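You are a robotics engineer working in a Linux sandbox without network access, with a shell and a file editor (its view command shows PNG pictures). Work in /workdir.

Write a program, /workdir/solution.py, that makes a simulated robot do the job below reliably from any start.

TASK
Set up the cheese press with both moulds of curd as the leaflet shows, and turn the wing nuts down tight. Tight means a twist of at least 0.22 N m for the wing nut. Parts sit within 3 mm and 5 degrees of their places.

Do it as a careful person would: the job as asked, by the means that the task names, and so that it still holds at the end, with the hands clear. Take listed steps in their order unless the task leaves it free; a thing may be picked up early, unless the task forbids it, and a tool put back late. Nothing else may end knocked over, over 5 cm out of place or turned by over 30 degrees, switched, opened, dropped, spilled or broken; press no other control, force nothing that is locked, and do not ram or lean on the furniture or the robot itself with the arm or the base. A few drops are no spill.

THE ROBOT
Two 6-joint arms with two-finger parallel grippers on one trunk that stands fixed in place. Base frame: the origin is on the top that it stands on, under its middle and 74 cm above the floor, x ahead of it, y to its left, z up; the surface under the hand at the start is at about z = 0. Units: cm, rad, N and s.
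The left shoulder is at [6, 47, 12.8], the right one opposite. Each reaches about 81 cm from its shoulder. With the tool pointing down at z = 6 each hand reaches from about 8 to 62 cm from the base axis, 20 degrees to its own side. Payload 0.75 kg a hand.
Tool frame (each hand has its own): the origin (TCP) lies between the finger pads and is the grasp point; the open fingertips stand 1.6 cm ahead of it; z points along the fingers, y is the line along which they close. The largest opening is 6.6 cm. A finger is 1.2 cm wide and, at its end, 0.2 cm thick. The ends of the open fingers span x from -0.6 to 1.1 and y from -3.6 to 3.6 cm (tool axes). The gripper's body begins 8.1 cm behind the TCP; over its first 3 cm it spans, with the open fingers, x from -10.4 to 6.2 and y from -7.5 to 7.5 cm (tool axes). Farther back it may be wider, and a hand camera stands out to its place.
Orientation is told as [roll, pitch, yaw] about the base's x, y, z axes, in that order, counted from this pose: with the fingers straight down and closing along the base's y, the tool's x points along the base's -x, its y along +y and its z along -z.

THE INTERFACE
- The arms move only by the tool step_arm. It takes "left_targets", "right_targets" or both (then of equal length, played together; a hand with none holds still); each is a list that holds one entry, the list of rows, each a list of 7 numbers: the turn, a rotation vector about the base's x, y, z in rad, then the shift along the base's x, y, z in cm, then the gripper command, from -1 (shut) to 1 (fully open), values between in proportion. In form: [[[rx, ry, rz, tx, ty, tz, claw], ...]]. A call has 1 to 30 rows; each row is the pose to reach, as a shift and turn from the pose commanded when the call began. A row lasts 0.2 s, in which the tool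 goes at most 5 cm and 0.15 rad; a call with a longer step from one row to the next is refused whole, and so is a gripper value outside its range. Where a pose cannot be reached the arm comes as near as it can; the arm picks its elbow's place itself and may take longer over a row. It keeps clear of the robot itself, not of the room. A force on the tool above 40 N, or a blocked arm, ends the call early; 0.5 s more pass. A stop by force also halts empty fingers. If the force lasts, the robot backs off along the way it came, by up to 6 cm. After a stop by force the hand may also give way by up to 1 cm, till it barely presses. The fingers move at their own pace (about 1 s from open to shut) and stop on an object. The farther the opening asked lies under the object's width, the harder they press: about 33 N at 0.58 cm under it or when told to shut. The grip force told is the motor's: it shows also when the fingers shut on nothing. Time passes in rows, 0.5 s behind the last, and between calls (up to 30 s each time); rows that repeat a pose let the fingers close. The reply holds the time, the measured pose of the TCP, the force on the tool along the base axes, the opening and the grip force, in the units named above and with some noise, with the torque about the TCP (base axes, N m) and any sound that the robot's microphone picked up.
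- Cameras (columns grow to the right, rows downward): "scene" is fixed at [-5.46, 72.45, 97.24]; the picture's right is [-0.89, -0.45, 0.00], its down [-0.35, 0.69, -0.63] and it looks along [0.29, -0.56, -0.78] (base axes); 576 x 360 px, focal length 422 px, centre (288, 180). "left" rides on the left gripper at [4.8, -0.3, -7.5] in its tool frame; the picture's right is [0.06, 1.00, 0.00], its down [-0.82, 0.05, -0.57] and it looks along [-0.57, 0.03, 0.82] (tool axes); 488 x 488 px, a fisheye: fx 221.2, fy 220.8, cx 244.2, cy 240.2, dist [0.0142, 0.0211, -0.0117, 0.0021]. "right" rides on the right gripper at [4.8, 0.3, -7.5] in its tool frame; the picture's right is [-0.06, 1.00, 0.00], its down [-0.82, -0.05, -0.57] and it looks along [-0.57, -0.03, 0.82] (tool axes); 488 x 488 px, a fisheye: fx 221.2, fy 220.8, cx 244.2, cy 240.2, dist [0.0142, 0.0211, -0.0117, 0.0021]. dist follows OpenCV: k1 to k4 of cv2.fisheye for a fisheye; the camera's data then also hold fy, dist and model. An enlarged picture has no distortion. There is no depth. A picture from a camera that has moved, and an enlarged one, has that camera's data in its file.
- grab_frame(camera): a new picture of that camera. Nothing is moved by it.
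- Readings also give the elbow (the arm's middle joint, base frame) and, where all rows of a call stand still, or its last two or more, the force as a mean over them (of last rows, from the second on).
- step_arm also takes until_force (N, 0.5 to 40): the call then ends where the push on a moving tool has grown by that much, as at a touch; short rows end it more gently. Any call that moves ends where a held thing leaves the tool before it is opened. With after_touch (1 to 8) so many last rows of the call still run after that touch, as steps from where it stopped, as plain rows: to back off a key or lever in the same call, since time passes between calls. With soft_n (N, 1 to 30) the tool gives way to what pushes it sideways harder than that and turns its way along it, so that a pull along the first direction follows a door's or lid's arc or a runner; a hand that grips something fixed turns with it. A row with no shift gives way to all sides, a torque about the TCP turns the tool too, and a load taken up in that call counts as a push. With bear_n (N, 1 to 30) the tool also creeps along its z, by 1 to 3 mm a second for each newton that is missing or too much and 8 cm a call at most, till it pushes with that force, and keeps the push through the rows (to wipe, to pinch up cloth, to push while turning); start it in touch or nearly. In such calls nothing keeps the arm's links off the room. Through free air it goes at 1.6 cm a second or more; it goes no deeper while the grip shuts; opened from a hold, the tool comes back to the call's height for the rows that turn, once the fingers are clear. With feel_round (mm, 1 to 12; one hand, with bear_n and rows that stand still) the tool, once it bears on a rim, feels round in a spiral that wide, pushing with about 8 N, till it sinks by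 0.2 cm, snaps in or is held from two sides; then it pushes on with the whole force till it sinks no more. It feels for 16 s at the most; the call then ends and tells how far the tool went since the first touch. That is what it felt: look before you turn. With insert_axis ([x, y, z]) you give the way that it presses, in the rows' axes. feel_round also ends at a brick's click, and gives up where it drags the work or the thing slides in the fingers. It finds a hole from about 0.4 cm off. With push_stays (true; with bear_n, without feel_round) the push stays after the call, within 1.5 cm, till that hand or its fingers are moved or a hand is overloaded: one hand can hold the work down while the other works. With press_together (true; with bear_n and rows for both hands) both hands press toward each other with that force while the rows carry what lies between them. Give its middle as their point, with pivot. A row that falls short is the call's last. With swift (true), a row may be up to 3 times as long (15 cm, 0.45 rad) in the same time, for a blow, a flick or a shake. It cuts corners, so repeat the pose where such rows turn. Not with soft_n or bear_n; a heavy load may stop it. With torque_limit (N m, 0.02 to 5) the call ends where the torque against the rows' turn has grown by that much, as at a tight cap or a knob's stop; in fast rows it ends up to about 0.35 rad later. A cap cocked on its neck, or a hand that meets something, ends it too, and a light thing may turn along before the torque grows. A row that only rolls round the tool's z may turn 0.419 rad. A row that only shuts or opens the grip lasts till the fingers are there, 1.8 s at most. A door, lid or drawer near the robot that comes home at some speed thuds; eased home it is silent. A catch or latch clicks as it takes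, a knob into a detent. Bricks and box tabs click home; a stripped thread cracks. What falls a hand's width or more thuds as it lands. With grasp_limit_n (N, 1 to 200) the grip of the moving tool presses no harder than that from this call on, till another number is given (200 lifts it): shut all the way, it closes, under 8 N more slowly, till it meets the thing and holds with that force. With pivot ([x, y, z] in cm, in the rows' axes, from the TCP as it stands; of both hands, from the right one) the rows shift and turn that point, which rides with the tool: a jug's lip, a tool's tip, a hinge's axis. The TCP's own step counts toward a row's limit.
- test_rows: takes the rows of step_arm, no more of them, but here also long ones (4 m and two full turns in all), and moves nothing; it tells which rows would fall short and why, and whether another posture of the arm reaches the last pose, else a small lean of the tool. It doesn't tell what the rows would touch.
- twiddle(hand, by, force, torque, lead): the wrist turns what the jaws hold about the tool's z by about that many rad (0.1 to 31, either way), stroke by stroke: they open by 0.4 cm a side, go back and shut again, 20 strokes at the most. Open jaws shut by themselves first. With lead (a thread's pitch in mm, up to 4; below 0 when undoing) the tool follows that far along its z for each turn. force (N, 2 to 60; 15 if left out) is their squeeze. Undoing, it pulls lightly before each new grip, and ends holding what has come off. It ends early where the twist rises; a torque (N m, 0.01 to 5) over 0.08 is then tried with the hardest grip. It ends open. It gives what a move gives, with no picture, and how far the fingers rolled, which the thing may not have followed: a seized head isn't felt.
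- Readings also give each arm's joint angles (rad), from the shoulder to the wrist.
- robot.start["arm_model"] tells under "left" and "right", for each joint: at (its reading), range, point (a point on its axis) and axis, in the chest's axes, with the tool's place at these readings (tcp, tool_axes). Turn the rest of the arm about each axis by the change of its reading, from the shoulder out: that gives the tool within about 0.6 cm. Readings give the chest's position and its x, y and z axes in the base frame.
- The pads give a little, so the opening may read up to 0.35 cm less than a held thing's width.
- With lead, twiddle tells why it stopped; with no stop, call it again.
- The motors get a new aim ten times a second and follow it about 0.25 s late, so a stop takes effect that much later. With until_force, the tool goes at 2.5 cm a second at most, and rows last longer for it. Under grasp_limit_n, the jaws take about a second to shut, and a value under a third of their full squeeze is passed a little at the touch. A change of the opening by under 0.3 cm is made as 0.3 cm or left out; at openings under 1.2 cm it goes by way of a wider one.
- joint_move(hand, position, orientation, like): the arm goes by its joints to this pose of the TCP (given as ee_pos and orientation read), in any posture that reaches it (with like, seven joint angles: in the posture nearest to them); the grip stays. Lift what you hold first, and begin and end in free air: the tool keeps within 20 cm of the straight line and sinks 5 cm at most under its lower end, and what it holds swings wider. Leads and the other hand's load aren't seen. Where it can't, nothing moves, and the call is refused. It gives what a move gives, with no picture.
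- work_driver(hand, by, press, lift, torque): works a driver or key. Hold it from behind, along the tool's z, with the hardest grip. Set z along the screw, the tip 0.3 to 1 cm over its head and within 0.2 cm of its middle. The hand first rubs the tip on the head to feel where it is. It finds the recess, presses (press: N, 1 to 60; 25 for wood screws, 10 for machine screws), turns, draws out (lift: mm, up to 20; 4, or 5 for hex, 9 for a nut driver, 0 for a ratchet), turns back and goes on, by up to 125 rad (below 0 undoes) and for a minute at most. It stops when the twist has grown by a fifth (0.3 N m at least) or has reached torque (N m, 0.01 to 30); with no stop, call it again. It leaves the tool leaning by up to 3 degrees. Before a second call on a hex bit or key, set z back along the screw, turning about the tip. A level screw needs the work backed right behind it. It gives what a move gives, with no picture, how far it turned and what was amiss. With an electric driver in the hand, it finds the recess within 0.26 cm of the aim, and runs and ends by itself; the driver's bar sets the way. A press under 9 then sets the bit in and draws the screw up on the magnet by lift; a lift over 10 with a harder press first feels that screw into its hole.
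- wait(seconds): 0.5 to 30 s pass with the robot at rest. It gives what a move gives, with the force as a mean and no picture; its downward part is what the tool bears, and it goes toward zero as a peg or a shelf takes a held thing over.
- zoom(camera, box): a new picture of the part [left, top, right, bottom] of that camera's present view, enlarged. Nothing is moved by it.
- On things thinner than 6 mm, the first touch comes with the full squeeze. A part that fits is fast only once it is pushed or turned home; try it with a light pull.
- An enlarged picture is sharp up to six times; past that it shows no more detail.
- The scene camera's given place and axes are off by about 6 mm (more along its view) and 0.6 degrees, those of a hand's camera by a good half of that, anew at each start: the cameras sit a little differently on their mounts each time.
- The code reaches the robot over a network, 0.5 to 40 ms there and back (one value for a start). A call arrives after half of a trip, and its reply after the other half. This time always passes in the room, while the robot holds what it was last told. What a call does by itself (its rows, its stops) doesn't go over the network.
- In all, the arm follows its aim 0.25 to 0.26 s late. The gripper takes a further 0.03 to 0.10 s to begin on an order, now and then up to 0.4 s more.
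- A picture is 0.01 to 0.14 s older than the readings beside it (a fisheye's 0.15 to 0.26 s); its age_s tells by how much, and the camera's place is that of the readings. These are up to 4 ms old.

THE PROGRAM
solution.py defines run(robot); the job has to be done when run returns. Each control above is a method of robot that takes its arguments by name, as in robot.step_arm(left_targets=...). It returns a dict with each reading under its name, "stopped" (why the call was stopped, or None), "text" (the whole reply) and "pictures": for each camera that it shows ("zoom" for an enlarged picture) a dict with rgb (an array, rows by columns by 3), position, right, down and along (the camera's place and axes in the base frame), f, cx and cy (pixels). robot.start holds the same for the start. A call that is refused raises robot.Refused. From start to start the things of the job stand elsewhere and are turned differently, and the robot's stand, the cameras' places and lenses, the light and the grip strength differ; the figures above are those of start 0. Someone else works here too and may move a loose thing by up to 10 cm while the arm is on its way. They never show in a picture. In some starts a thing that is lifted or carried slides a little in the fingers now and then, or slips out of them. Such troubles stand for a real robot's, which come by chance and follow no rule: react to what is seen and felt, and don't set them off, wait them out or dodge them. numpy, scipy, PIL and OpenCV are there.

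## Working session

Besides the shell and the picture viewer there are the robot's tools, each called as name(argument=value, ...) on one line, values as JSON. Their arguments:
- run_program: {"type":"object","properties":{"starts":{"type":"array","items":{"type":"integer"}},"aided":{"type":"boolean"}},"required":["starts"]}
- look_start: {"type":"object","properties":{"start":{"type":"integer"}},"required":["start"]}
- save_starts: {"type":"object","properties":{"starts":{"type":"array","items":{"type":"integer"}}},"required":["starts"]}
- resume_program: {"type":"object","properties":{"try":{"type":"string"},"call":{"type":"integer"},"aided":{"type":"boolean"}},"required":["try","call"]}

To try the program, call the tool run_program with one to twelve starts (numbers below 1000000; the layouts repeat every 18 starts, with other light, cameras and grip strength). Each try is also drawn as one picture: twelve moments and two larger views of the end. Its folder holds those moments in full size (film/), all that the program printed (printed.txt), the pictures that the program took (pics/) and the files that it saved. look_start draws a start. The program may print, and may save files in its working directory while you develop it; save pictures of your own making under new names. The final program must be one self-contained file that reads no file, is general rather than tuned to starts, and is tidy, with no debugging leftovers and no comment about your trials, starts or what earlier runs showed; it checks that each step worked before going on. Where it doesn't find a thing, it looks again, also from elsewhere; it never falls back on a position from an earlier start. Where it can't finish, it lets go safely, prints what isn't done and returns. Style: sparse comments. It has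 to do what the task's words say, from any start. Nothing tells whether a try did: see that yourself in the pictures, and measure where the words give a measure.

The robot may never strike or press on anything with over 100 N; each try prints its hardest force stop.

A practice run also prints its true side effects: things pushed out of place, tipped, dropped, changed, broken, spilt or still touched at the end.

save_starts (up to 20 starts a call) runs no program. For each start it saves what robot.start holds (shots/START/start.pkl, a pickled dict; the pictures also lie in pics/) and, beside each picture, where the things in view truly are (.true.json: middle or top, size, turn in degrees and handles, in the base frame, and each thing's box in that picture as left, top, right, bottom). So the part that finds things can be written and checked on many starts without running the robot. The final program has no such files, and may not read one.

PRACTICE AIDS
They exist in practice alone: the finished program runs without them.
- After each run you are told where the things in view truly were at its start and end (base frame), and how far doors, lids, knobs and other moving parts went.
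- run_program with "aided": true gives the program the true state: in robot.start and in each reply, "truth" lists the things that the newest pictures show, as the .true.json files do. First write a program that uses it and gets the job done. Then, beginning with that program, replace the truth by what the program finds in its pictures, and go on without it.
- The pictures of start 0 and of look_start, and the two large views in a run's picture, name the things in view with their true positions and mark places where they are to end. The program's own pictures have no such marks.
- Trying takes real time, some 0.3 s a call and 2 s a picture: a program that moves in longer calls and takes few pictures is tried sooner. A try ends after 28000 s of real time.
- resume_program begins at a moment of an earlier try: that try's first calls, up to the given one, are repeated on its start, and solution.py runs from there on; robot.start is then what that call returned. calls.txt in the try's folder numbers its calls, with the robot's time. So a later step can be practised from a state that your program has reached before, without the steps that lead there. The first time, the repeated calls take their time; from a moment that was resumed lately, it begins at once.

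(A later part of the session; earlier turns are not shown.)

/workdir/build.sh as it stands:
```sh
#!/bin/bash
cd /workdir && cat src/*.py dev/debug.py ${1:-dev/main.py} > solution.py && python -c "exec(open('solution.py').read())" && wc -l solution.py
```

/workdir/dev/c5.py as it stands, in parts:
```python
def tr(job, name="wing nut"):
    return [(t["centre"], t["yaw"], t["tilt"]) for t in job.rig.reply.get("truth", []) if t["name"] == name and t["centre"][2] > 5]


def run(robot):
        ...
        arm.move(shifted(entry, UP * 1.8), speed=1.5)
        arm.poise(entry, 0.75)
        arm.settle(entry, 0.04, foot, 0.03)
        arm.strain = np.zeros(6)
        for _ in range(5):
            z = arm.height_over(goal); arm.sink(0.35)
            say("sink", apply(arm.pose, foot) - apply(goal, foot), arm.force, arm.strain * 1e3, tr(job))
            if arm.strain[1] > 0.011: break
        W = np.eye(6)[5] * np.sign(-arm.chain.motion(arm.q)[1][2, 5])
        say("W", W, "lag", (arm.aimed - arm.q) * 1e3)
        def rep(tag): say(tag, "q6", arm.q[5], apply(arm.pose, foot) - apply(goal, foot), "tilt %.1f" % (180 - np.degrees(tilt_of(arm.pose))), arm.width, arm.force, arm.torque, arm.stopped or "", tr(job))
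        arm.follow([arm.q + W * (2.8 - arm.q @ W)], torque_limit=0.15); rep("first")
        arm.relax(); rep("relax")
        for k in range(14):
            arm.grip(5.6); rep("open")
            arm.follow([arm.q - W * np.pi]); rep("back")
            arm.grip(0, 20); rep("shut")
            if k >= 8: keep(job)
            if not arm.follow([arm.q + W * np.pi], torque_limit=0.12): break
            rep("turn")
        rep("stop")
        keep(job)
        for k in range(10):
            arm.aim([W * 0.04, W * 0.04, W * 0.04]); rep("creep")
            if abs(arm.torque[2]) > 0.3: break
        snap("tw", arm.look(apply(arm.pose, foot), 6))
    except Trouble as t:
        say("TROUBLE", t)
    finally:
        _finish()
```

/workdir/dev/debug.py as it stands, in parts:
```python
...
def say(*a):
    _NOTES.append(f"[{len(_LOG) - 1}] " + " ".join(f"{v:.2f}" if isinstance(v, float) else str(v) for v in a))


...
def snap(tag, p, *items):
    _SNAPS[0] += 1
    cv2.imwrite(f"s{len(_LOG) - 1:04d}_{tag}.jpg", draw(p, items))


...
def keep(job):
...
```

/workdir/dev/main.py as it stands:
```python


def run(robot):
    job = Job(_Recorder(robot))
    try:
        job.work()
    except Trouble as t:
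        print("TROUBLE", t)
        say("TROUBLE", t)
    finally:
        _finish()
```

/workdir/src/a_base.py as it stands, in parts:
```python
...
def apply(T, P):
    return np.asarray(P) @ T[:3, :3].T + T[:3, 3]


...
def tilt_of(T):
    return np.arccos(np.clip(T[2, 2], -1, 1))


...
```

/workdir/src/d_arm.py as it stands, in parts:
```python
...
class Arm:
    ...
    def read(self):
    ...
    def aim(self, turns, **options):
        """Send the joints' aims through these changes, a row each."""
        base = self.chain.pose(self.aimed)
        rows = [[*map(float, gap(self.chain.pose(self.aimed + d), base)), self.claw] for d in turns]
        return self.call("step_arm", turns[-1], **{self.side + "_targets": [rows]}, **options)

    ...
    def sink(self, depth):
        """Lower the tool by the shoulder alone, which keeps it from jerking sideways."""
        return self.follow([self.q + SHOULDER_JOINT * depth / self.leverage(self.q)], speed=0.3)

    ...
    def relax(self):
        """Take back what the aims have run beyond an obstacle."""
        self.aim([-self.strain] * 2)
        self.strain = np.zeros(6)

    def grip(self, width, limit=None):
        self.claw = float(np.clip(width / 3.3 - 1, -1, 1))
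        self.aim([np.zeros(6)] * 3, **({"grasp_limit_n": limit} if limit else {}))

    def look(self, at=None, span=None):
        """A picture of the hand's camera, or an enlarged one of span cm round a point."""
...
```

```bash
cd /workdir && cat runs/016_start0/notes.txt | cut -c1-260
```

```text
[1] plan wing nut right 1.01 lean 0.00  [ 21.78 -42.18   2.53] [ 25.61 -10.55  17.76]
[8] confirm wing nut [ 21.8  -42.14   0.04] 91.89 0.59 0.76
[12]   settle 0.28 [-0.    0.02  0.   -0.21 -0.04 -0.29] [ 0.   0.   0.   0.   0.  -2.4]
[13] take [0.05 0.05 0.22]
[16] hold wing nut 4.29 0.78 80 [-0.02 -0.19 -0.02] [ 0.01  0.   -0.07]
[18] hold wing nut 4.29 0.82 80 [0.16 0.65 0.03] [ 0.02 -0.01  0.32]
[19] seat press 0.83 108 [-0.02  0.07 -0.05]
[20]  close 0.96 51 [ 0.01 -0.01  0.05]
[20] hold [[-0.   -1.   -0.   -0.04]
 [-1.    0.   -0.   -0.01]
 [ 0.    0.   -1.    2.49]
 [ 0.    0.    0.    1.  ]] q [ 1.06  0.19  1.37  0.03  1.63 -0.26]
[22]   settle 0.83 [-0.02  0.01 -0.    0.03  0.04 -0.81] [0.   0.   0.   0.   0.   2.36]
[23] sink [ 0.05 -0.08  1.1 ] [-0.4 -0.4  3. ] [0. 0. 0. 0. 0. 0.] [([25.0, -10.7, 17.4], -15.0, 5)]
[24] sink [ 0.05 -0.08  1.1 ] [-1.9 -2.4  4. ] [0.   8.92 0.   0.   0.07 0.  ] [([25.0, -10.7, 17.4], -15.0, 5)]
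[25] sink [-0.01 -0.15  0.94] [-3.1 -3.3  8.6] [ 0.   13.71  0.    0.    0.07  0.  ] [([25.0, -10.8, 17.2], -15.0, 0)]
[25] W [0. 0. 0. 0. 0. 1.] lag [-2.47  6.79 -6.41 -0.55 -4.58 -2.26]
[27] first q6 2.80 [0.04 0.05 0.89] tilt 0.6 4.29 [2.1 5.  7.6] [-0.08 -0.1   0.07]  [([25.0, -10.8, 17.2], 170.0, 0)]
[28] relax q6 2.80 [0.03 0.05 0.89] tilt 0.6 4.29 [0.8 4.8 0.9] [-0.05 -0.1   0.02]  [([25.0, -10.8, 17.2], 169.0, 0)]
[29] open q6 2.80 [0.04 0.02 0.89] tilt 0.5 5.57 [-0.2 -0.2 -0.7] [0.07 0.   0.03]  [([25.0, -10.8, 17.2], 169.0, 0)]
[31] back q6 -0.34 [-0.01  0.01  0.74] tilt 0.3 5.57 [-1.  -0.7 -0.6] [ 0.02  0.   -0.06]  [([25.0, -10.8, 17.2], 169.0, 0)]
[32] shut q6 -0.34 [0.01 0.01 0.76] tilt 0.3 4.32 [-1.3 -1.3 -0.3] [0.04 0.01 0.01]  [([25.0, -10.8, 17.2], 169.0, 0)]
[34] turn q6 2.80 [-0.01 -0.07  0.7 ] tilt 0.2 4.32 [0.  0.4 0.1] [-0.06 -0.11  0.08]  [([25.0, -10.8, 17.1], -11.0, 0)]
[35] open q6 2.80 [-0.01 -0.05  0.72] tilt 0.3 5.60 [ 0.   0.9 -1.2] [-0.01  0.01  0.02]  [([25.0, -10.8, 17.1], -11.0, 0)]
[37] back q6 -0.34 [0.12 0.17 0.92] tilt 0.8 5.60 [-0.3  0.1  1. ] [-0.08  0.01 -0.03]  [([25.0, -10.8, 17.1], -11.0, 0)]
[38] shut q6 -0.35 [0.06 0.15 0.92] tilt 0.7 4.32 [-0.3  0.8  0.5] [ 0.04  0.   -0.01]  [([25.0, -10.8, 17.1], -11.0, 0)]
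[40] turn q6 2.80 [-0.04 -0.23  0.86] tilt 0.1 4.32 [-1.9 -3.1  3.4] [-0.16  0.05  0.09]  [([25.0, -10.8, 17.1], 169.0, 0)]
[41] open q6 2.80 [-0.02 -0.27  0.87] tilt 0.1 5.60 [ 0.1 -1.5  0. ] [ 0.04 -0.04  0.  ]  [([25.0, -10.8, 17.1], 169.0, 0)]
[43] back q6 -0.35 [ 0.08 -0.09  0.94] tilt 0.4 5.60 [-0.1  0.3  0.5] [ 0.08  0.02 -0.04]  [([25.0, -10.8, 17.1], 169.0, 0)]
[44] shut q6 -0.35 [ 0.03 -0.07  0.93] tilt 0.4 4.32 [1.2 1.4 4. ] [-0.1   0.02 -0.07]  [([25.0, -10.8, 17.1], 169.0, 0)]
[46] turn q6 2.79 [ 0.   -0.02  0.9 ] tilt 0.4 4.32 [2.  3.  1.1] [ 0.11 -0.14  0.11]  [([25.0, -10.8, 17.0], -11.0, 0)]
[47] open q6 2.79 [-0.   -0.16  0.88] tilt 0.2 5.60 [0.  1.7 0.7] [0.04 0.   0.05]  [([25.0, -10.8, 17.0], -11.0, 0)]
[49] back q6 -0.35 [-0.04 -0.12  0.86] tilt 0.1 5.60 [-0.2 -1.  -0.1] [ 0.06 -0.04 -0.06]  [([25.0, -10.8, 17.0], -11.0, 0)]
[50] shut q6 -0.35 [ 0.04 -0.04  0.85] tilt 0.3 4.32 [-0.3  0.7  0.5] [ 0.   -0.05  0.02]  [([25.0, -10.8, 17.0], -11.0, 0)]
[52] turn q6 2.79 [ 0.01 -0.04  0.78] tilt 0.4 4.32 [ 1.2  4.5 -1.2] [-0.01 -0.01  0.1 ]  [([25.0, -10.8, 16.9], 169.0, 0)]
[53] open q6 2.79 [ 0.02 -0.07  0.78] tilt 0.3 5.60 [ 0.3 -0.4 -0.5] [0.06 0.02 0.02]  [([25.0, -10.8, 16.9], 169.0, 0)]
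[55] back q6 -0.36 [ 0.07 -0.01  0.84] tilt 0.4 5.60 [-1.1 -0.4  0.1] [ 0.02  0.02 -0.03]  [([25.0, -10.8, 16.9], 169.0, 0)]
[56] shut q6 -0.36 [ 0.03 -0.04  0.85] tilt 0.3 4.32 [-0.6 -0.3  0.3] [-0.09  0.12 -0.09]  [([25.0, -10.8, 16.9], 169.0, 0)]
[58] turn q6 2.78 [ 0.02 -0.05  0.79] tilt 0.3 4.32 [0.8 1.6 0.1] [ 0.01 -0.17  0.07]  [([25.0, -10.8, 16.9], -10.0, 0)]
[59] open q6 2.78 [-0.05 -0.03  0.8 ] tilt 0.3 5.60 [ 0.3  0.2 -0.4] [ 0.05 -0.04  0.05]  [([25.0, -10.8, 16.9], -10.0, 0)]
[61] back q6 -0.36 [0.01 0.11 0.86] tilt 0.6 5.60 [1.1 1.7 0.8] [-0.02  0.06 -0.04]  [([25.0, -10.8, 16.9], -10.0, 0)]
[62] shut q6 -0.37 [0.03 0.11 0.86] tilt 0.6 4.32 [0.5 0.8 0.5] [ 0.09 -0.01  0.01]  [([25.0, -10.8, 16.9], -10.0, 0)]
[64] turn q6 2.78 [-0.01 -0.18  0.79] tilt 0.0 4.32 [-0.4 -2.3  1.2] [-0.18 -0.19  0.07]  [([25.0, -10.8, 16.8], 169.0, 0)]
[65] open q6 2.78 [-0.04  0.04  0.81] tilt 0.6 5.60 [ 0.4 -1.4  0.4] [-0.02  0.02  0.04]  [([25.0, -10.8, 16.8], 169.0, 0)]
[67] back q6 -0.36 [-0.04  0.21  0.89] tilt 0.9 5.60 [-0.6 -1.  -0.2] [-0.03  0.02 -0.03]  [([25.0, -10.8, 16.8], 169.0, 0)]
[68] shut q6 -0.37 [0.09 0.3  0.91] tilt 1.1 4.32 [1.  0.9 0.2] [0.06 0.01 0.03]  [([25.0, -10.8, 16.8], 169.0, 0)]
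[70] turn q6 2.78 [-0.05 -0.23  0.82] tilt 0.3 4.32 [ -4.  -11.1   3.8] [-0.25  0.2   0.09]  [([25.0, -10.8, 16.8], -10.0, 0)]
[71] open q6 2.78 [0.03 0.38 0.88] tilt 1.5 5.60 [-0.6 -1.4 -1.1] [-0.05  0.01  0.03]  [([25.0, -10.8, 16.8], -10.0, 0)]
[73] back q6 -0.36 [-0.01  0.79  0.99] tilt 2.2 5.60 [-0.7  0.3 -0.9] [ 0.05  0.01 -0.06]  [([25.0, -10.8, 16.8], -10.0, 0)]
[74] shut q6 -0.37 [0.16 0.69 0.97] tilt 2.1 4.32 [1.  0.8 0.6] [-0.08 -0.02 -0.07]  [([25.0, -10.8, 16.8], -10.0, 0)]
[76] turn q6 2.77 [0.05 0.25 0.85] tilt 1.5 4.32 [ -6.4 -15.2  -0.9] [-0.24  0.13  0.04]  [([25.0, -10.8, 16.7], 169.0, 0)]
[77] open q6 2.78 [0.09 1.34 1.22] tilt 3.8 5.60 [-1.1 -2.4 -0.4] [-0.04 -0.01 -0.01]  [([25.0, -10.8, 16.7], 168.0, 0)]
[79] back q6 -0.37 [0.17 1.54 1.27] tilt 4.1 5.60 [1.5 0.  1.5] [-0.03 -0.01 -0.05]  [([25.0, -10.8, 16.7], 177.0, 0)]
[80] shut q6 -0.37 [1.82 0.81 1.22] tilt 4.5 1.10 [8.4 2.  0. ] [-0.05 -0.14  0.08]  [([25.0, -10.8, 16.7], 168.0, 0)]
[81] stop q6 -0.18 [0.12 1.56 1.24] tilt 4.1 0.00 [-0.1  1.   1.5] [0.   0.01 0.04] stopped in row 3 (right hand): the held thing left the tool; the commanded pose is now the measured one [([25.0, -10.8, 16.7], 164.0, 0)]
[82] creep q6 -0.15 [0.09 1.41 1.24] tilt 3.7 0.00 [-1.  -1.5 -1. ] [ 0.04 -0.01  0.1 ]  [([25.0, -10.8, 16.7], 164.0, 0)]
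[83] creep q6 -0.11 [0.13 1.54 1.23] tilt 4.0 0.00 [ 0.6 -1.7 -0.5] [ 0.01 -0.02  0.01]  [([25.0, -10.8, 16.7], 164.0, 0)]
[84] creep q6 -0.07 [0.21 1.49 1.23] tilt 4.0 0.00 [-0.3  0.8 -0.6] [0.03 0.01 0.03]  [([25.0, -10.8, 16.7], 164.0, 0)]
[85] creep q6 -0.03 [0.22 1.55 1.23] tilt 4.1 0.00 [0.3 1.  0.4] [-0.06  0.03  0.03]  [([25.0, -10.8, 16.7], 164.0, 0)]
[86] creep q6 0.02 [0.27 1.5  1.23] tilt 4.1 0.00 [-0.5  0.5  0.1] [-0.01  0.01  0.06]  [([25.0, -10.8, 16.7], 164.0, 0)]
[87] creep q6 0.06 [0.28 1.43 1.22] tilt 3.9 0.00 [-0.5  0.1  0.5] [-0.04 -0.01 -0.01]  [([25.0, -10.8, 16.7], 164.0, 0)]
[88] creep q6 0.09 [0.23 1.47 1.23] tilt 3.9 0.00 [ 0.2 -0.8 -0.6] [-0.02 -0.03  0.02]  [([25.0, -10.8, 16.7], 164.0, 0)]
[89] creep q6 0.13 [0.23 1.35 1.24] tilt 3.7 0.00 [-0.8 -3.3 -0.8] [ 0.04 -0.01 -0.02]  [([25.0, -10.8, 16.7], 164.0, 0)]
[90] creep q6 0.18 [0.23 1.39 1.24] tilt 3.8 0.00 [ 0.7 -0.1  1. ] [-0.03  0.    0.03]  [([25.0, -10.8, 16.7], 164.0, 0)]
[91] creep q6 0.21 [0.22 1.42 1.23] tilt 3.8 0.00 [-0.8 -0.3 -0.8] [-0.02 -0.01  0.04]  [([25.0, -10.8, 16.7], 164.0, 0)]
```

```bash
cd /workdir && python - <<'E'
s=open('/workdir/dev/c5.py').read()
i=s.index("        W = np.eye(6)"); j=s.index("    except Trouble")
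s=s[:i]+'''        W = np.eye(6)[5]
        def roll(a, step=0.14, **o):
            n = int(abs(a) / step) + 1
            for k in range(0, n, 29):
                m = min(29, n - k)
                if not arm.aim([W * a * min(i + 1, m) / n for i in range(m + 1)], **o): return False
            return True
        def rep(tag): say(tag, "q6 %.3f" % arm.q[5], "lag %.3f" % (arm.aimed - arm.q)[5], apply(arm.pose, foot) - apply(goal, foot), "tilt %.1f" % (180 - np.degrees(tilt_of(arm.pose))), arm.width, arm.force, arm.torque, arm.stopped or "", tr(job), [l for l in job.rig.reply.get("text", "").split("\\n") if l.startswith("heard")])
        roll(2.8 - arm.q[5], torque_limit=0.15); rep("first")
        arm.relax(); rep("relax")
        arm.strain = np.zeros(6)
        arm.sink(-0.5); rep("pull")
        arm.sink(-0.4); rep("pull")
        arm.aim([-arm.strain - arm.slack] * 2); rep("neutral")
        for k in range(14):
            arm.grip(6.6)
            roll(-np.pi); rep("back")
            arm.grip(0, 20)
            if k >= 8: keep(job)
            if not roll(np.pi, torque_limit=0.12): break
            rep("turn")
        rep("stop")
        keep(job)
        arm.grip(6.6); roll(-np.pi * (arm.q[5] > 1)); arm.grip(0, 200); rep("regrip")
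        for k in range(40):
            arm.aim([W * 0.03, W * 0.03, W * 0.03]); rep("creep")
        snap("tw", arm.look(apply(arm.pose, foot), 6))
'''+s[j:]
open('/workdir/dev/c5.py','w').write(s)
E
cat dev/state.py dev/c5.py > tmp/m.py; ./build.sh tmp/m.py
```

```text
1560 solution.py
```

resume_program(try="014_start0", call=557, aided=true)

```text
start 0: the program ran to its end; ended at 917 s after 122 calls; force stops 0; side effects: cheese nut2 is still touched; picture: runs/017_start0/film.png
truly, at the start (base frame, cm): whey pan middle [8.5, 16.8, 1.2], turned -119.0 degrees; press bar middle [39.6, -27.9, 1.0], turned -117.0 degrees; cheese mould middle [40.9, 9.5, 2.6], turned -82.0 degrees; follower middle [32.0, 40.7, 2.0], turned -88.0 degrees; press spring middle [15.0, -23.0, 1.5], turned -104.0 degrees; spring collar middle [7.4, -18.5, 0.5], turned -107.0 degrees; cheese mould middle [26.7, 29.3, 2.6], turned -77.0 degrees; follower middle [21.6, 46.3, 2.0], turned -92.0 degrees; press spring middle [24.3, -23.1, 1.5], turned -100.0 degrees; spring collar middle [25.7, -32.0, 0.5], turned -130.0 degrees; wing nut middle [14.4, -35.8, 1.3], turned -85.0 degrees; wing nut middle [20.9, -42.4, 1.3], turned -88.0 degrees; leaflet middle [50.7, 38.3, 13.3], turned -96.0 degrees; water jug middle [63.0, -50.0, 10.5], turned -75.0 degrees
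truly, at the end (base frame, cm): whey pan middle [24.9, 0.1, 3.0], turned -90.0 degrees; press bar middle [25.0, -0.1, 10.2], turned -90.0 degrees; cheese mould middle [24.9, -3.7, 4.8], turned -50.0 degrees; follower middle [24.8, -3.7, 7.2], turned -161.0 degrees; press spring middle [25.0, 10.8, 12.7], turned 86.0 degrees; spring collar middle [25.0, -10.8, 14.8], turned -105.0 degrees; cheese mould middle [24.8, 4.0, 4.8], turned -7.0 degrees; follower middle [24.8, 4.0, 7.2], turned -37.0 degrees; press spring middle [25.0, -10.8, 12.7], turned -83.0 degrees; spring collar middle [25.0, 10.8, 14.8], turned 37.0 degrees; wing nut middle [14.4, -35.8, 1.3], turned -85.0 degrees; wing nut middle [25.0, -10.8, 16.5], turned -12.0 degrees; leaflet middle [50.7, 38.3, 13.3], turned -96.0 degrees
```

```bash
cd /workdir && tail -n +6 runs/017_start0/notes.txt | cut -c1-230; tail -3 runs/017_start0/calls.txt
```

```text
[19] hold wing nut 4.29 0.81 80 [-0.28 -0.78 -0.32] [ 0.02  0.   -0.06]
[20] seat press 0.83 121 [-0.02  0.06  0.01]
[21]  close 0.97 58 [ 0.   -0.01  0.  ]
[21] hold [[-0.01 -1.    0.01  0.01]
 [-1.    0.01 -0.   -0.01]
 [ 0.   -0.01 -1.    2.35]
 [ 0.    0.    0.    1.  ]] q [ 1.06  0.18  1.37  0.04  1.63 -0.26]
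[23]   settle 1.20 [-0.01  0.   -0.    0.05  0.02 -0.31] [0. 0. 0. 0. 0. 0.]
[24] sink [ 0.01 -0.12  0.95] [-1.6 -2.4  5.3] [0.  3.5 0.  0.  0.  0. ] [([25.0, -10.8, 17.2], -15.0, 0)]
[25] sink [ 0.01 -0.13  0.94] [-2.2 -2.3  9.3] [ 0.   12.    0.    1.04  0.    0.  ] [([25.0, -10.8, 17.2], -15.0, 0)]
[26] first q6 2.791 lag 0.011 [0.02 0.02 0.88] tilt 0.2 4.29 [ 0.1 -0.8 11.9] [0.01 0.13 0.08]  [([25.0, -10.8, 17.2], 171.0, 0)] []
[27] relax q6 2.791 lag 0.003 [0.02 0.02 0.88] tilt 0.2 4.29 [0.8 0.5 2.7] [0.16 0.12 0.05]  [([25.0, -10.8, 17.2], 171.0, 0)] []
[28] pull q6 2.791 lag 0.003 [0.02 0.02 0.88] tilt 0.1 4.29 [2.5 4.6 0.6] [-0.06  0.3   0.01]  [([25.0, -10.8, 17.2], 171.0, 0)] []
[29] pull q6 2.791 lag 0.003 [0.02 0.02 0.88] tilt 0.1 4.29 [ 3.9  7.3 -7.8] [0.09 0.17 0.  ]  [([25.0, -10.8, 17.2], 171.0, 0)] []
[30] neutral q6 2.795 lag 0.002 [0.02 0.02 0.88] tilt 0.1 4.29 [ 0.2 -1.5  4.4] [-0.01  0.12  0.05]  [([25.0, -10.8, 17.2], 171.0, 0)] []
[32] back q6 -0.337 lag -0.007 [ 0.04 -0.    0.56] tilt 0.2 6.58 [0.3 0.  0.5] [-0.03  0.02 -0.02]  [([25.0, -10.8, 17.2], 171.0, 0)] []
[34] turn q6 2.788 lag 0.009 [0.02 0.01 0.44] tilt 0.5 4.32 [ 1.6 -0.8  0.6] [0.01 0.18 0.05]  [([25.0, -10.8, 17.1], -9.0, 0)] []
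[36] back q6 -0.338 lag -0.007 [0.09 0.03 0.41] tilt 0.3 6.61 [-0.1  0.   0.5] [-0.09 -0.04 -0.01]  [([25.0, -10.8, 17.1], -9.0, 0)] []
[38] turn q6 2.793 lag 0.005 [-0.03 -0.18  0.34] tilt 1.0 4.32 [-0.2 -2.5  2.4] [0.02 0.31 0.07]  [([25.0, -10.8, 17.1], 171.0, 0)] []
[40] back q6 -0.335 lag -0.009 [-0.02 -0.1   0.38] tilt 0.7 6.61 [-0.4 -2.3 -0.9] [-0.01  0.01  0.  ]  [([25.0, -10.8, 17.1], 171.0, 0)] []
[42] turn q6 2.789 lag 0.009 [ 0.01 -0.07  0.34] tilt 0.8 4.32 [ 0.1 -3.  -0.4] [0.06 0.2  0.06]  [([25.0, -10.8, 17.0], -8.0, 0)] []
[44] back q6 -0.335 lag -0.009 [ 0.02 -0.07  0.37] tilt 0.7 6.61 [-0.5 -1.  -1.1] [ 0.   -0.01 -0.01]  [([25.0, -10.8, 17.0], -8.0, 0)] []
[46] turn q6 2.793 lag 0.004 [-0.   -0.15  0.29] tilt 1.0 4.32 [ 0.9 -1.6  1.5] [0.03 0.23 0.11]  [([25.0, -10.8, 16.9], 172.0, 0)] []
[48] back q6 -0.333 lag -0.011 [ 0.04 -0.06  0.34] tilt 0.6 6.61 [-1.4 -1.7 -1.1] [ 0.04 -0.02 -0.03]  [([25.0, -10.8, 16.9], 172.0, 0)] []
[50] turn q6 2.793 lag 0.005 [ 0.01 -0.    0.3 ] tilt 0.6 4.32 [ 0.7 -0.9 -0.6] [0.12 0.16 0.09]  [([25.0, -10.8, 16.9], -7.0, 0)] []
[52] back q6 -0.338 lag -0.007 [0.02 0.05 0.31] tilt 0.4 6.61 [ 0.7 -0.3 -0.2] [ 0.09 -0.01 -0.07]  [([25.0, -10.8, 16.9], -7.0, 0)] []
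[54] turn q6 2.787 lag 0.011 [-0.02 -0.09  0.3 ] tilt 0.9 4.32 [-0.5 -1.2  0.9] [0.02 0.27 0.07]  [([25.0, -10.8, 16.8], 174.0, 0)] []
[56] back q6 -0.339 lag -0.005 [ 0.02 -0.1   0.31] tilt 0.8 6.61 [-1.3 -0.5 -0.4] [-0.07  0.   -0.05]  [([25.0, -10.8, 16.8], 173.0, 0)] []
[58] turn q6 2.788 lag 0.009 [ 0.01 -0.04  0.29] tilt 0.8 4.32 [ 0.6 -2.  -0.2] [0.01 0.22 0.1 ]  [([25.0, -10.8, 16.8], -6.0, 0)] []
[60] back q6 -0.339 lag -0.005 [ 0.02 -0.03  0.29] tilt 0.7 6.61 [-0.3 -0.1  0.6] [ 0.03 -0.01 -0.03]  [([25.0, -10.8, 16.8], -6.0, 0)] []
[62] turn q6 2.792 lag 0.005 [-0.   -0.09  0.29] tilt 1.0 4.32 [ 0.8 -0.4  2.9] [-0.05  0.27  0.06]  [([25.0, -10.8, 16.7], 174.0, 0)] []
[64] back q6 -0.335 lag -0.009 [ 0.13 -0.02  0.29] tilt 0.5 6.61 [-0.1  0.7 -1.2] [ 0.    0.03 -0.04]  [([25.0, -10.8, 16.7], 174.0, 0)] []
[66] turn q6 2.791 lag 0.007 [-0.   -0.11  0.28] tilt 1.0 4.32 [ 0.9 -0.6  2.1] [0.   0.26 0.11]  [([25.0, -10.8, 16.6], -6.0, 0)] []
[68] back q6 -0.333 lag -0.011 [ 0.03 -0.08  0.29] tilt 0.7 6.61 [-0.9 -0.5 -0.5] [ 0.04  0.03 -0.07]  [([25.0, -10.8, 16.6], -6.0, 0)] []
[70] turn q6 2.791 lag 0.006 [-0.   -0.09  0.26] tilt 0.9 4.29 [0.5 0.1 3. ] [-0.03  0.25  0.07]  [([25.0, -10.8, 16.6], 175.0, 0)] []
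[72] back q6 -0.340 lag -0.005 [ 0.11 -0.01  0.26] tilt 0.5 6.61 [ 0.4  0.6 -1.2] [ 0.01  0.03 -0.04]  [([25.0, -10.8, 16.6], 175.0, 0)] []
[74] turn q6 2.787 lag 0.011 [ 0.02 -0.02  0.24] tilt 0.9 4.29 [ 1.1  0.1 -0.4] [0.15 0.17 0.12]  [([25.0, -10.8, 16.5], -4.0, 0)] []
[76] back q6 -0.337 lag -0.007 [ 0.07 -0.03  0.28] tilt 0.7 6.61 [-0.1  0.2 -0.9] [ 0.02 -0.03 -0.07]  [([25.0, -10.8, 16.5], -4.0, 0)] []
[78] stop q6 -0.248 lag 0.000 [0.06 0.04 0.25] tilt 0.5 4.29 [-1.3  0.   0.7] [-0.07 -0.29 -0.16] stopped in row 3 (right hand): the torque grew by the amount asked; the commanded pose is now the measured one [([25.0, -10.8, 16.5]
[81] regrip q6 -0.255 lag 0.007 [0.03 0.   0.25] tilt 0.6 4.26 [-1.1 -0.9 -0.2] [-0.05 -0.24 -0.07]  [([25.0, -10.8, 16.5], -6.0, 0)] []
[82] creep q6 -0.244 lag 0.026 [0.03 0.   0.25] tilt 0.6 4.26 [-0.2 -1.7  0.4] [-0.13 -0.27  0.22]  [([25.0, -10.8, 16.5], -6.0, 0)] []
[83] creep q6 -0.212 lag 0.024 [0.03 0.   0.25] tilt 0.6 4.26 [-0.1 -2.9  0. ] [0.16 0.25 0.24]  [([25.0, -10.8, 16.5], -8.0, 0)] []
[84] creep q6 -0.183 lag 0.025 [ 0.03 -0.    0.26] tilt 0.7 4.26 [-1.3 -2.5 -0.9] [0.14 0.09 0.26]  [([25.0, -10.8, 16.5], -10.0, 0)] []
[85] creep q6 -0.150 lag 0.022 [0.05 0.01 0.25] tilt 0.6 4.26 [ 0.1 -1.4  1.1] [0.01 0.24 0.33]  [([25.0, -10.8, 16.5], -11.0, 0)] []
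[86] creep q6 -0.121 lag 0.023 [ 0.04 -0.01  0.25] tilt 0.7 4.26 [-0.5 -2.9  0.5] [0.11 0.11 0.37]  [([25.0, -10.8, 16.5], -12.0, 0)] []
[87] creep q6 -0.096 lag 0.028 [0.07 0.03 0.25] tilt 0.6 4.26 [ 1.1 -0.7  0.9] [-0.05 -0.01  0.33]  [([25.0, -10.8, 16.5], -12.0, 0)] []
[88] creep q6 -0.063 lag 0.025 [0.06 0.02 0.25] tilt 0.6 4.23 [-0.3 -1.8  0. ] [0.11 0.1  0.28]  [([25.0, -10.8, 16.5], -12.0, 0)] []
[89] creep q6 -0.030 lag 0.022 [ 0.02 -0.02  0.25] tilt 0.8 4.18 [-1.2 -1.8 -0.4] [ 0.01 -0.04  0.2 ]  [([25.0, -10.8, 16.5], -12.0, 0)] []
[90] creep q6 0.005 lag 0.017 [0.05 0.03 0.24] tilt 0.7 4.15 [ 0.1 -0.8  0.4] [-0.03  0.2   0.17]  [([25.0, -10.8, 16.5], -12.0, 0)] []
[91] creep q6 0.033 lag 0.019 [0.04 0.   0.25] tilt 0.8 4.12 [ 0.2 -2.1 -1.1] [0.04 0.03 0.14]  [([25.0, -10.8, 16.5], -12.0, 0)] []
[92] creep q6 0.073 lag 0.009 [-0.01 -0.03  0.24] tilt 0.8 4.00 [-0.9 -1.4  4.4] [-0.06  0.1  -0.1 ]  [([25.0, -10.8, 16.5], -12.0, 0)] []
[93] creep q6 0.101 lag 0.000 [0.13 0.04 0.24] tilt 0.7 1.77 [0.  0.6 0.9] [-0.12 -0.07  0.05] stopped in row 3 (right hand): the held thing left the tool; the commanded pose is now the measured one [([25.0, -10.8, 16.5], 19.0, 0)
[94] creep q6 0.122 lag 0.009 [0.12 0.05 0.24] tilt 0.7 1.71 [-0.6 -1.3  0.7] [0.09 0.07 0.07]  [([25.0, -10.8, 16.5], 18.0, 0)] []
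[95] creep q6 0.157 lag 0.004 [0.13 0.04 0.23] tilt 0.7 1.71 [0.1 0.2 0.1] [0.08 0.09 0.09]  [([25.0, -10.8, 16.5], 16.0, 0)] []
[96] creep q6 0.190 lag 0.001 [0.14 0.04 0.24] tilt 0.7 1.71 [ 0.9 -0.2  0.1] [0.09 0.12 0.06]  [([25.0, -10.8, 16.5], 14.0, 0)] []
[97] creep q6 0.218 lag 0.003 [0.13 0.04 0.23] tilt 0.7 1.71 [ 0.3 -0.2 -0.9] [0.13 0.13 0.08]  [([25.0, -10.8, 16.5], 12.0, 0)] []
[98] creep q6 0.248 lag 0.003 [0.14 0.04 0.23] tilt 0.7 1.71 [ 1.4 -0.6  0.3] [0.1  0.1  0.06]  [([25.0, -10.8, 16.5], 10.0, 0)] []
[99] creep q6 0.279 lag 0.002 [0.14 0.03 0.23] tilt 0.7 1.71 [ 0.7 -1.5 -0.7] [0.07 0.08 0.05]  [([25.0, -10.8, 16.5], 9.0, 0)] []
[100] creep q6 0.305 lag 0.006 [0.14 0.03 0.23] tilt 0.7 1.71 [1.  0.6 0. ] [0.1  0.07 0.06]  [([25.0, -10.8, 16.5], 7.0, 0)] []
[101] creep q6 0.337 lag 0.004 [0.14 0.03 0.24] tilt 0.7 1.71 [ 0.4 -1.1 -0.1] [0.11 0.04 0.08]  [([25.0, -10.8, 16.5], 5.0, 0)] []
[102] creep q6 0.366 lag 0.005 [0.15 0.02 0.23] tilt 0.7 1.71 [ 1.  -0.3 -0.1] [0.11 0.08 0.08]  [([25.0, -10.8, 16.5], 4.0, 0)] []
[103] creep q6 0.394 lag 0.008 [0.15 0.02 0.23] tilt 0.7 1.71 [-0.8 -1.8  0.2] [0.16 0.07 0.08]  [([25.0, -10.8, 16.5], 2.0, 0)] []
[104] creep q6 0.425 lag 0.006 [0.15 0.02 0.22] tilt 0.8 1.71 [-0.3  0.   0.7] [0.06 0.16 0.08]  [([25.0, -10.8, 16.5], 0.0, 0)] []
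[105] creep q6 0.455 lag 0.006 [0.15 0.01 0.22] tilt 0.8 1.71 [0.5 0.3 1.5] [0.01 0.11 0.06]  [([25.0, -10.8, 16.5], -1.0, 0)] []
[106] creep q6 0.487 lag 0.004 [0.16 0.01 0.23] tilt 0.8 1.71 [ 1.3 -0.1  4.3] [0.05 0.18 0.12]  [([25.0, -10.8, 16.5], -3.0, 0)] []
[107] creep q6 0.518 lag 0.003 [0.16 0.01 0.23] tilt 0.8 1.71 [ 0.1  0.1 -0.4] [0.16 0.04 0.14]  [([25.0, -10.8, 16.5], -5.0, 0)] []
[108] creep q6 0.543 lag 0.009 [ 0.16 -0.    0.22] tilt 0.8 1.71 [ 0.5 -0.5 -0.1] [0.13 0.03 0.18]  [([25.0, -10.8, 16.5], -6.0, 0)] []
[109] creep q6 0.572 lag 0.009 [ 0.16 -0.01  0.24] tilt 1.0 1.71 [-0.1 -0.6 -0.5] [0.16 0.02 0.23]  [([25.0, -10.8, 16.5], -8.0, 0)] []
[110] creep q6 0.602 lag 0.009 [ 0.16 -0.01  0.23] tilt 1.1 1.71 [-0.8 -1.2  1.2] [0.15 0.02 0.26]  [([25.0, -10.8, 16.5], -9.0, 0)] []
[111] creep q6 0.635 lag 0.006 [ 0.16 -0.02  0.23] tilt 1.2 1.71 [ 0.2 -1.3  1.3] [-0.1   0.08  0.28]  [([25.0, -10.8, 16.5], -10.0, 0)] []
[112] creep q6 0.663 lag 0.008 [ 0.15 -0.03  0.23] tilt 1.2 1.71 [ 0.2 -1.2 -0.2] [0.05 0.03 0.32]  [([25.0, -10.8, 16.5], -10.0, 0)] []
[113] creep q6 0.691 lag 0.010 [ 0.13 -0.03  0.23] tilt 1.3 1.74 [-0.2 -2.2  0.2] [0.15 0.03 0.33]  [([25.0, -10.8, 16.5], -11.0, 0)] []
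[114] creep q6 0.721 lag 0.010 [ 0.12 -0.04  0.23] tilt 1.3 1.74 [-0.6 -1.8  0. ] [0.2  0.03 0.36]  [([25.0, -10.8, 16.5], -12.0, 0)] []
[115] creep q6 0.754 lag 0.007 [ 0.13 -0.04  0.24] tilt 1.4 1.74 [-0.3 -2.6  1.1] [0.07 0.1  0.29]  [([25.0, -10.8, 16.5], -12.0, 0)] []
[116] creep q6 0.788 lag 0.003 [ 0.11 -0.05  0.24] tilt 1.5 1.74 [-1.2 -2.6 -0.5] [0.15 0.01 0.29]  [([25.0, -10.8, 16.5], -12.0, 0)] []
[117] creep q6 0.817 lag 0.004 [ 0.09 -0.05  0.24] tilt 1.5 1.77 [-0.7 -1.8 -0.3] [0.16 0.03 0.28]  [([25.0, -10.8, 16.5], -12.0, 0)] []
[118] creep q6 0.846 lag 0.005 [ 0.06 -0.09  0.24] tilt 1.6 1.77 [-0.7 -1.3  0.8] [0.16 0.   0.27]  [([25.0, -10.8, 16.5], -12.0, 0)] []
[119] creep q6 0.881 lag 0.000 [ 0.08 -0.09  0.24] tilt 1.7 1.77 [-1.9 -3.2 -0.8] [0.17 0.08 0.25]  [([25.0, -10.8, 16.5], -12.0, 0)] []
[120] creep q6 0.903 lag 0.008 [ 0.07 -0.09  0.24] tilt 1.8 1.77 [-1.  -2.8 -0.4] [ 0.19 -0.04  0.29]  [([25.0, -10.8, 16.5], -12.0, 0)] []
[121] creep q6 0.944 lag -0.003 [ 0.1  -0.09  0.24] tilt 1.9 1.77 [ 0.1 -2.4  2.3] [0.04 0.1  0.24]  [([25.0, -10.8, 16.5], -12.0, 0)] []
677 916.0 s step_arm
678 917.1 s step_arm
679 917.1 s zoom
```

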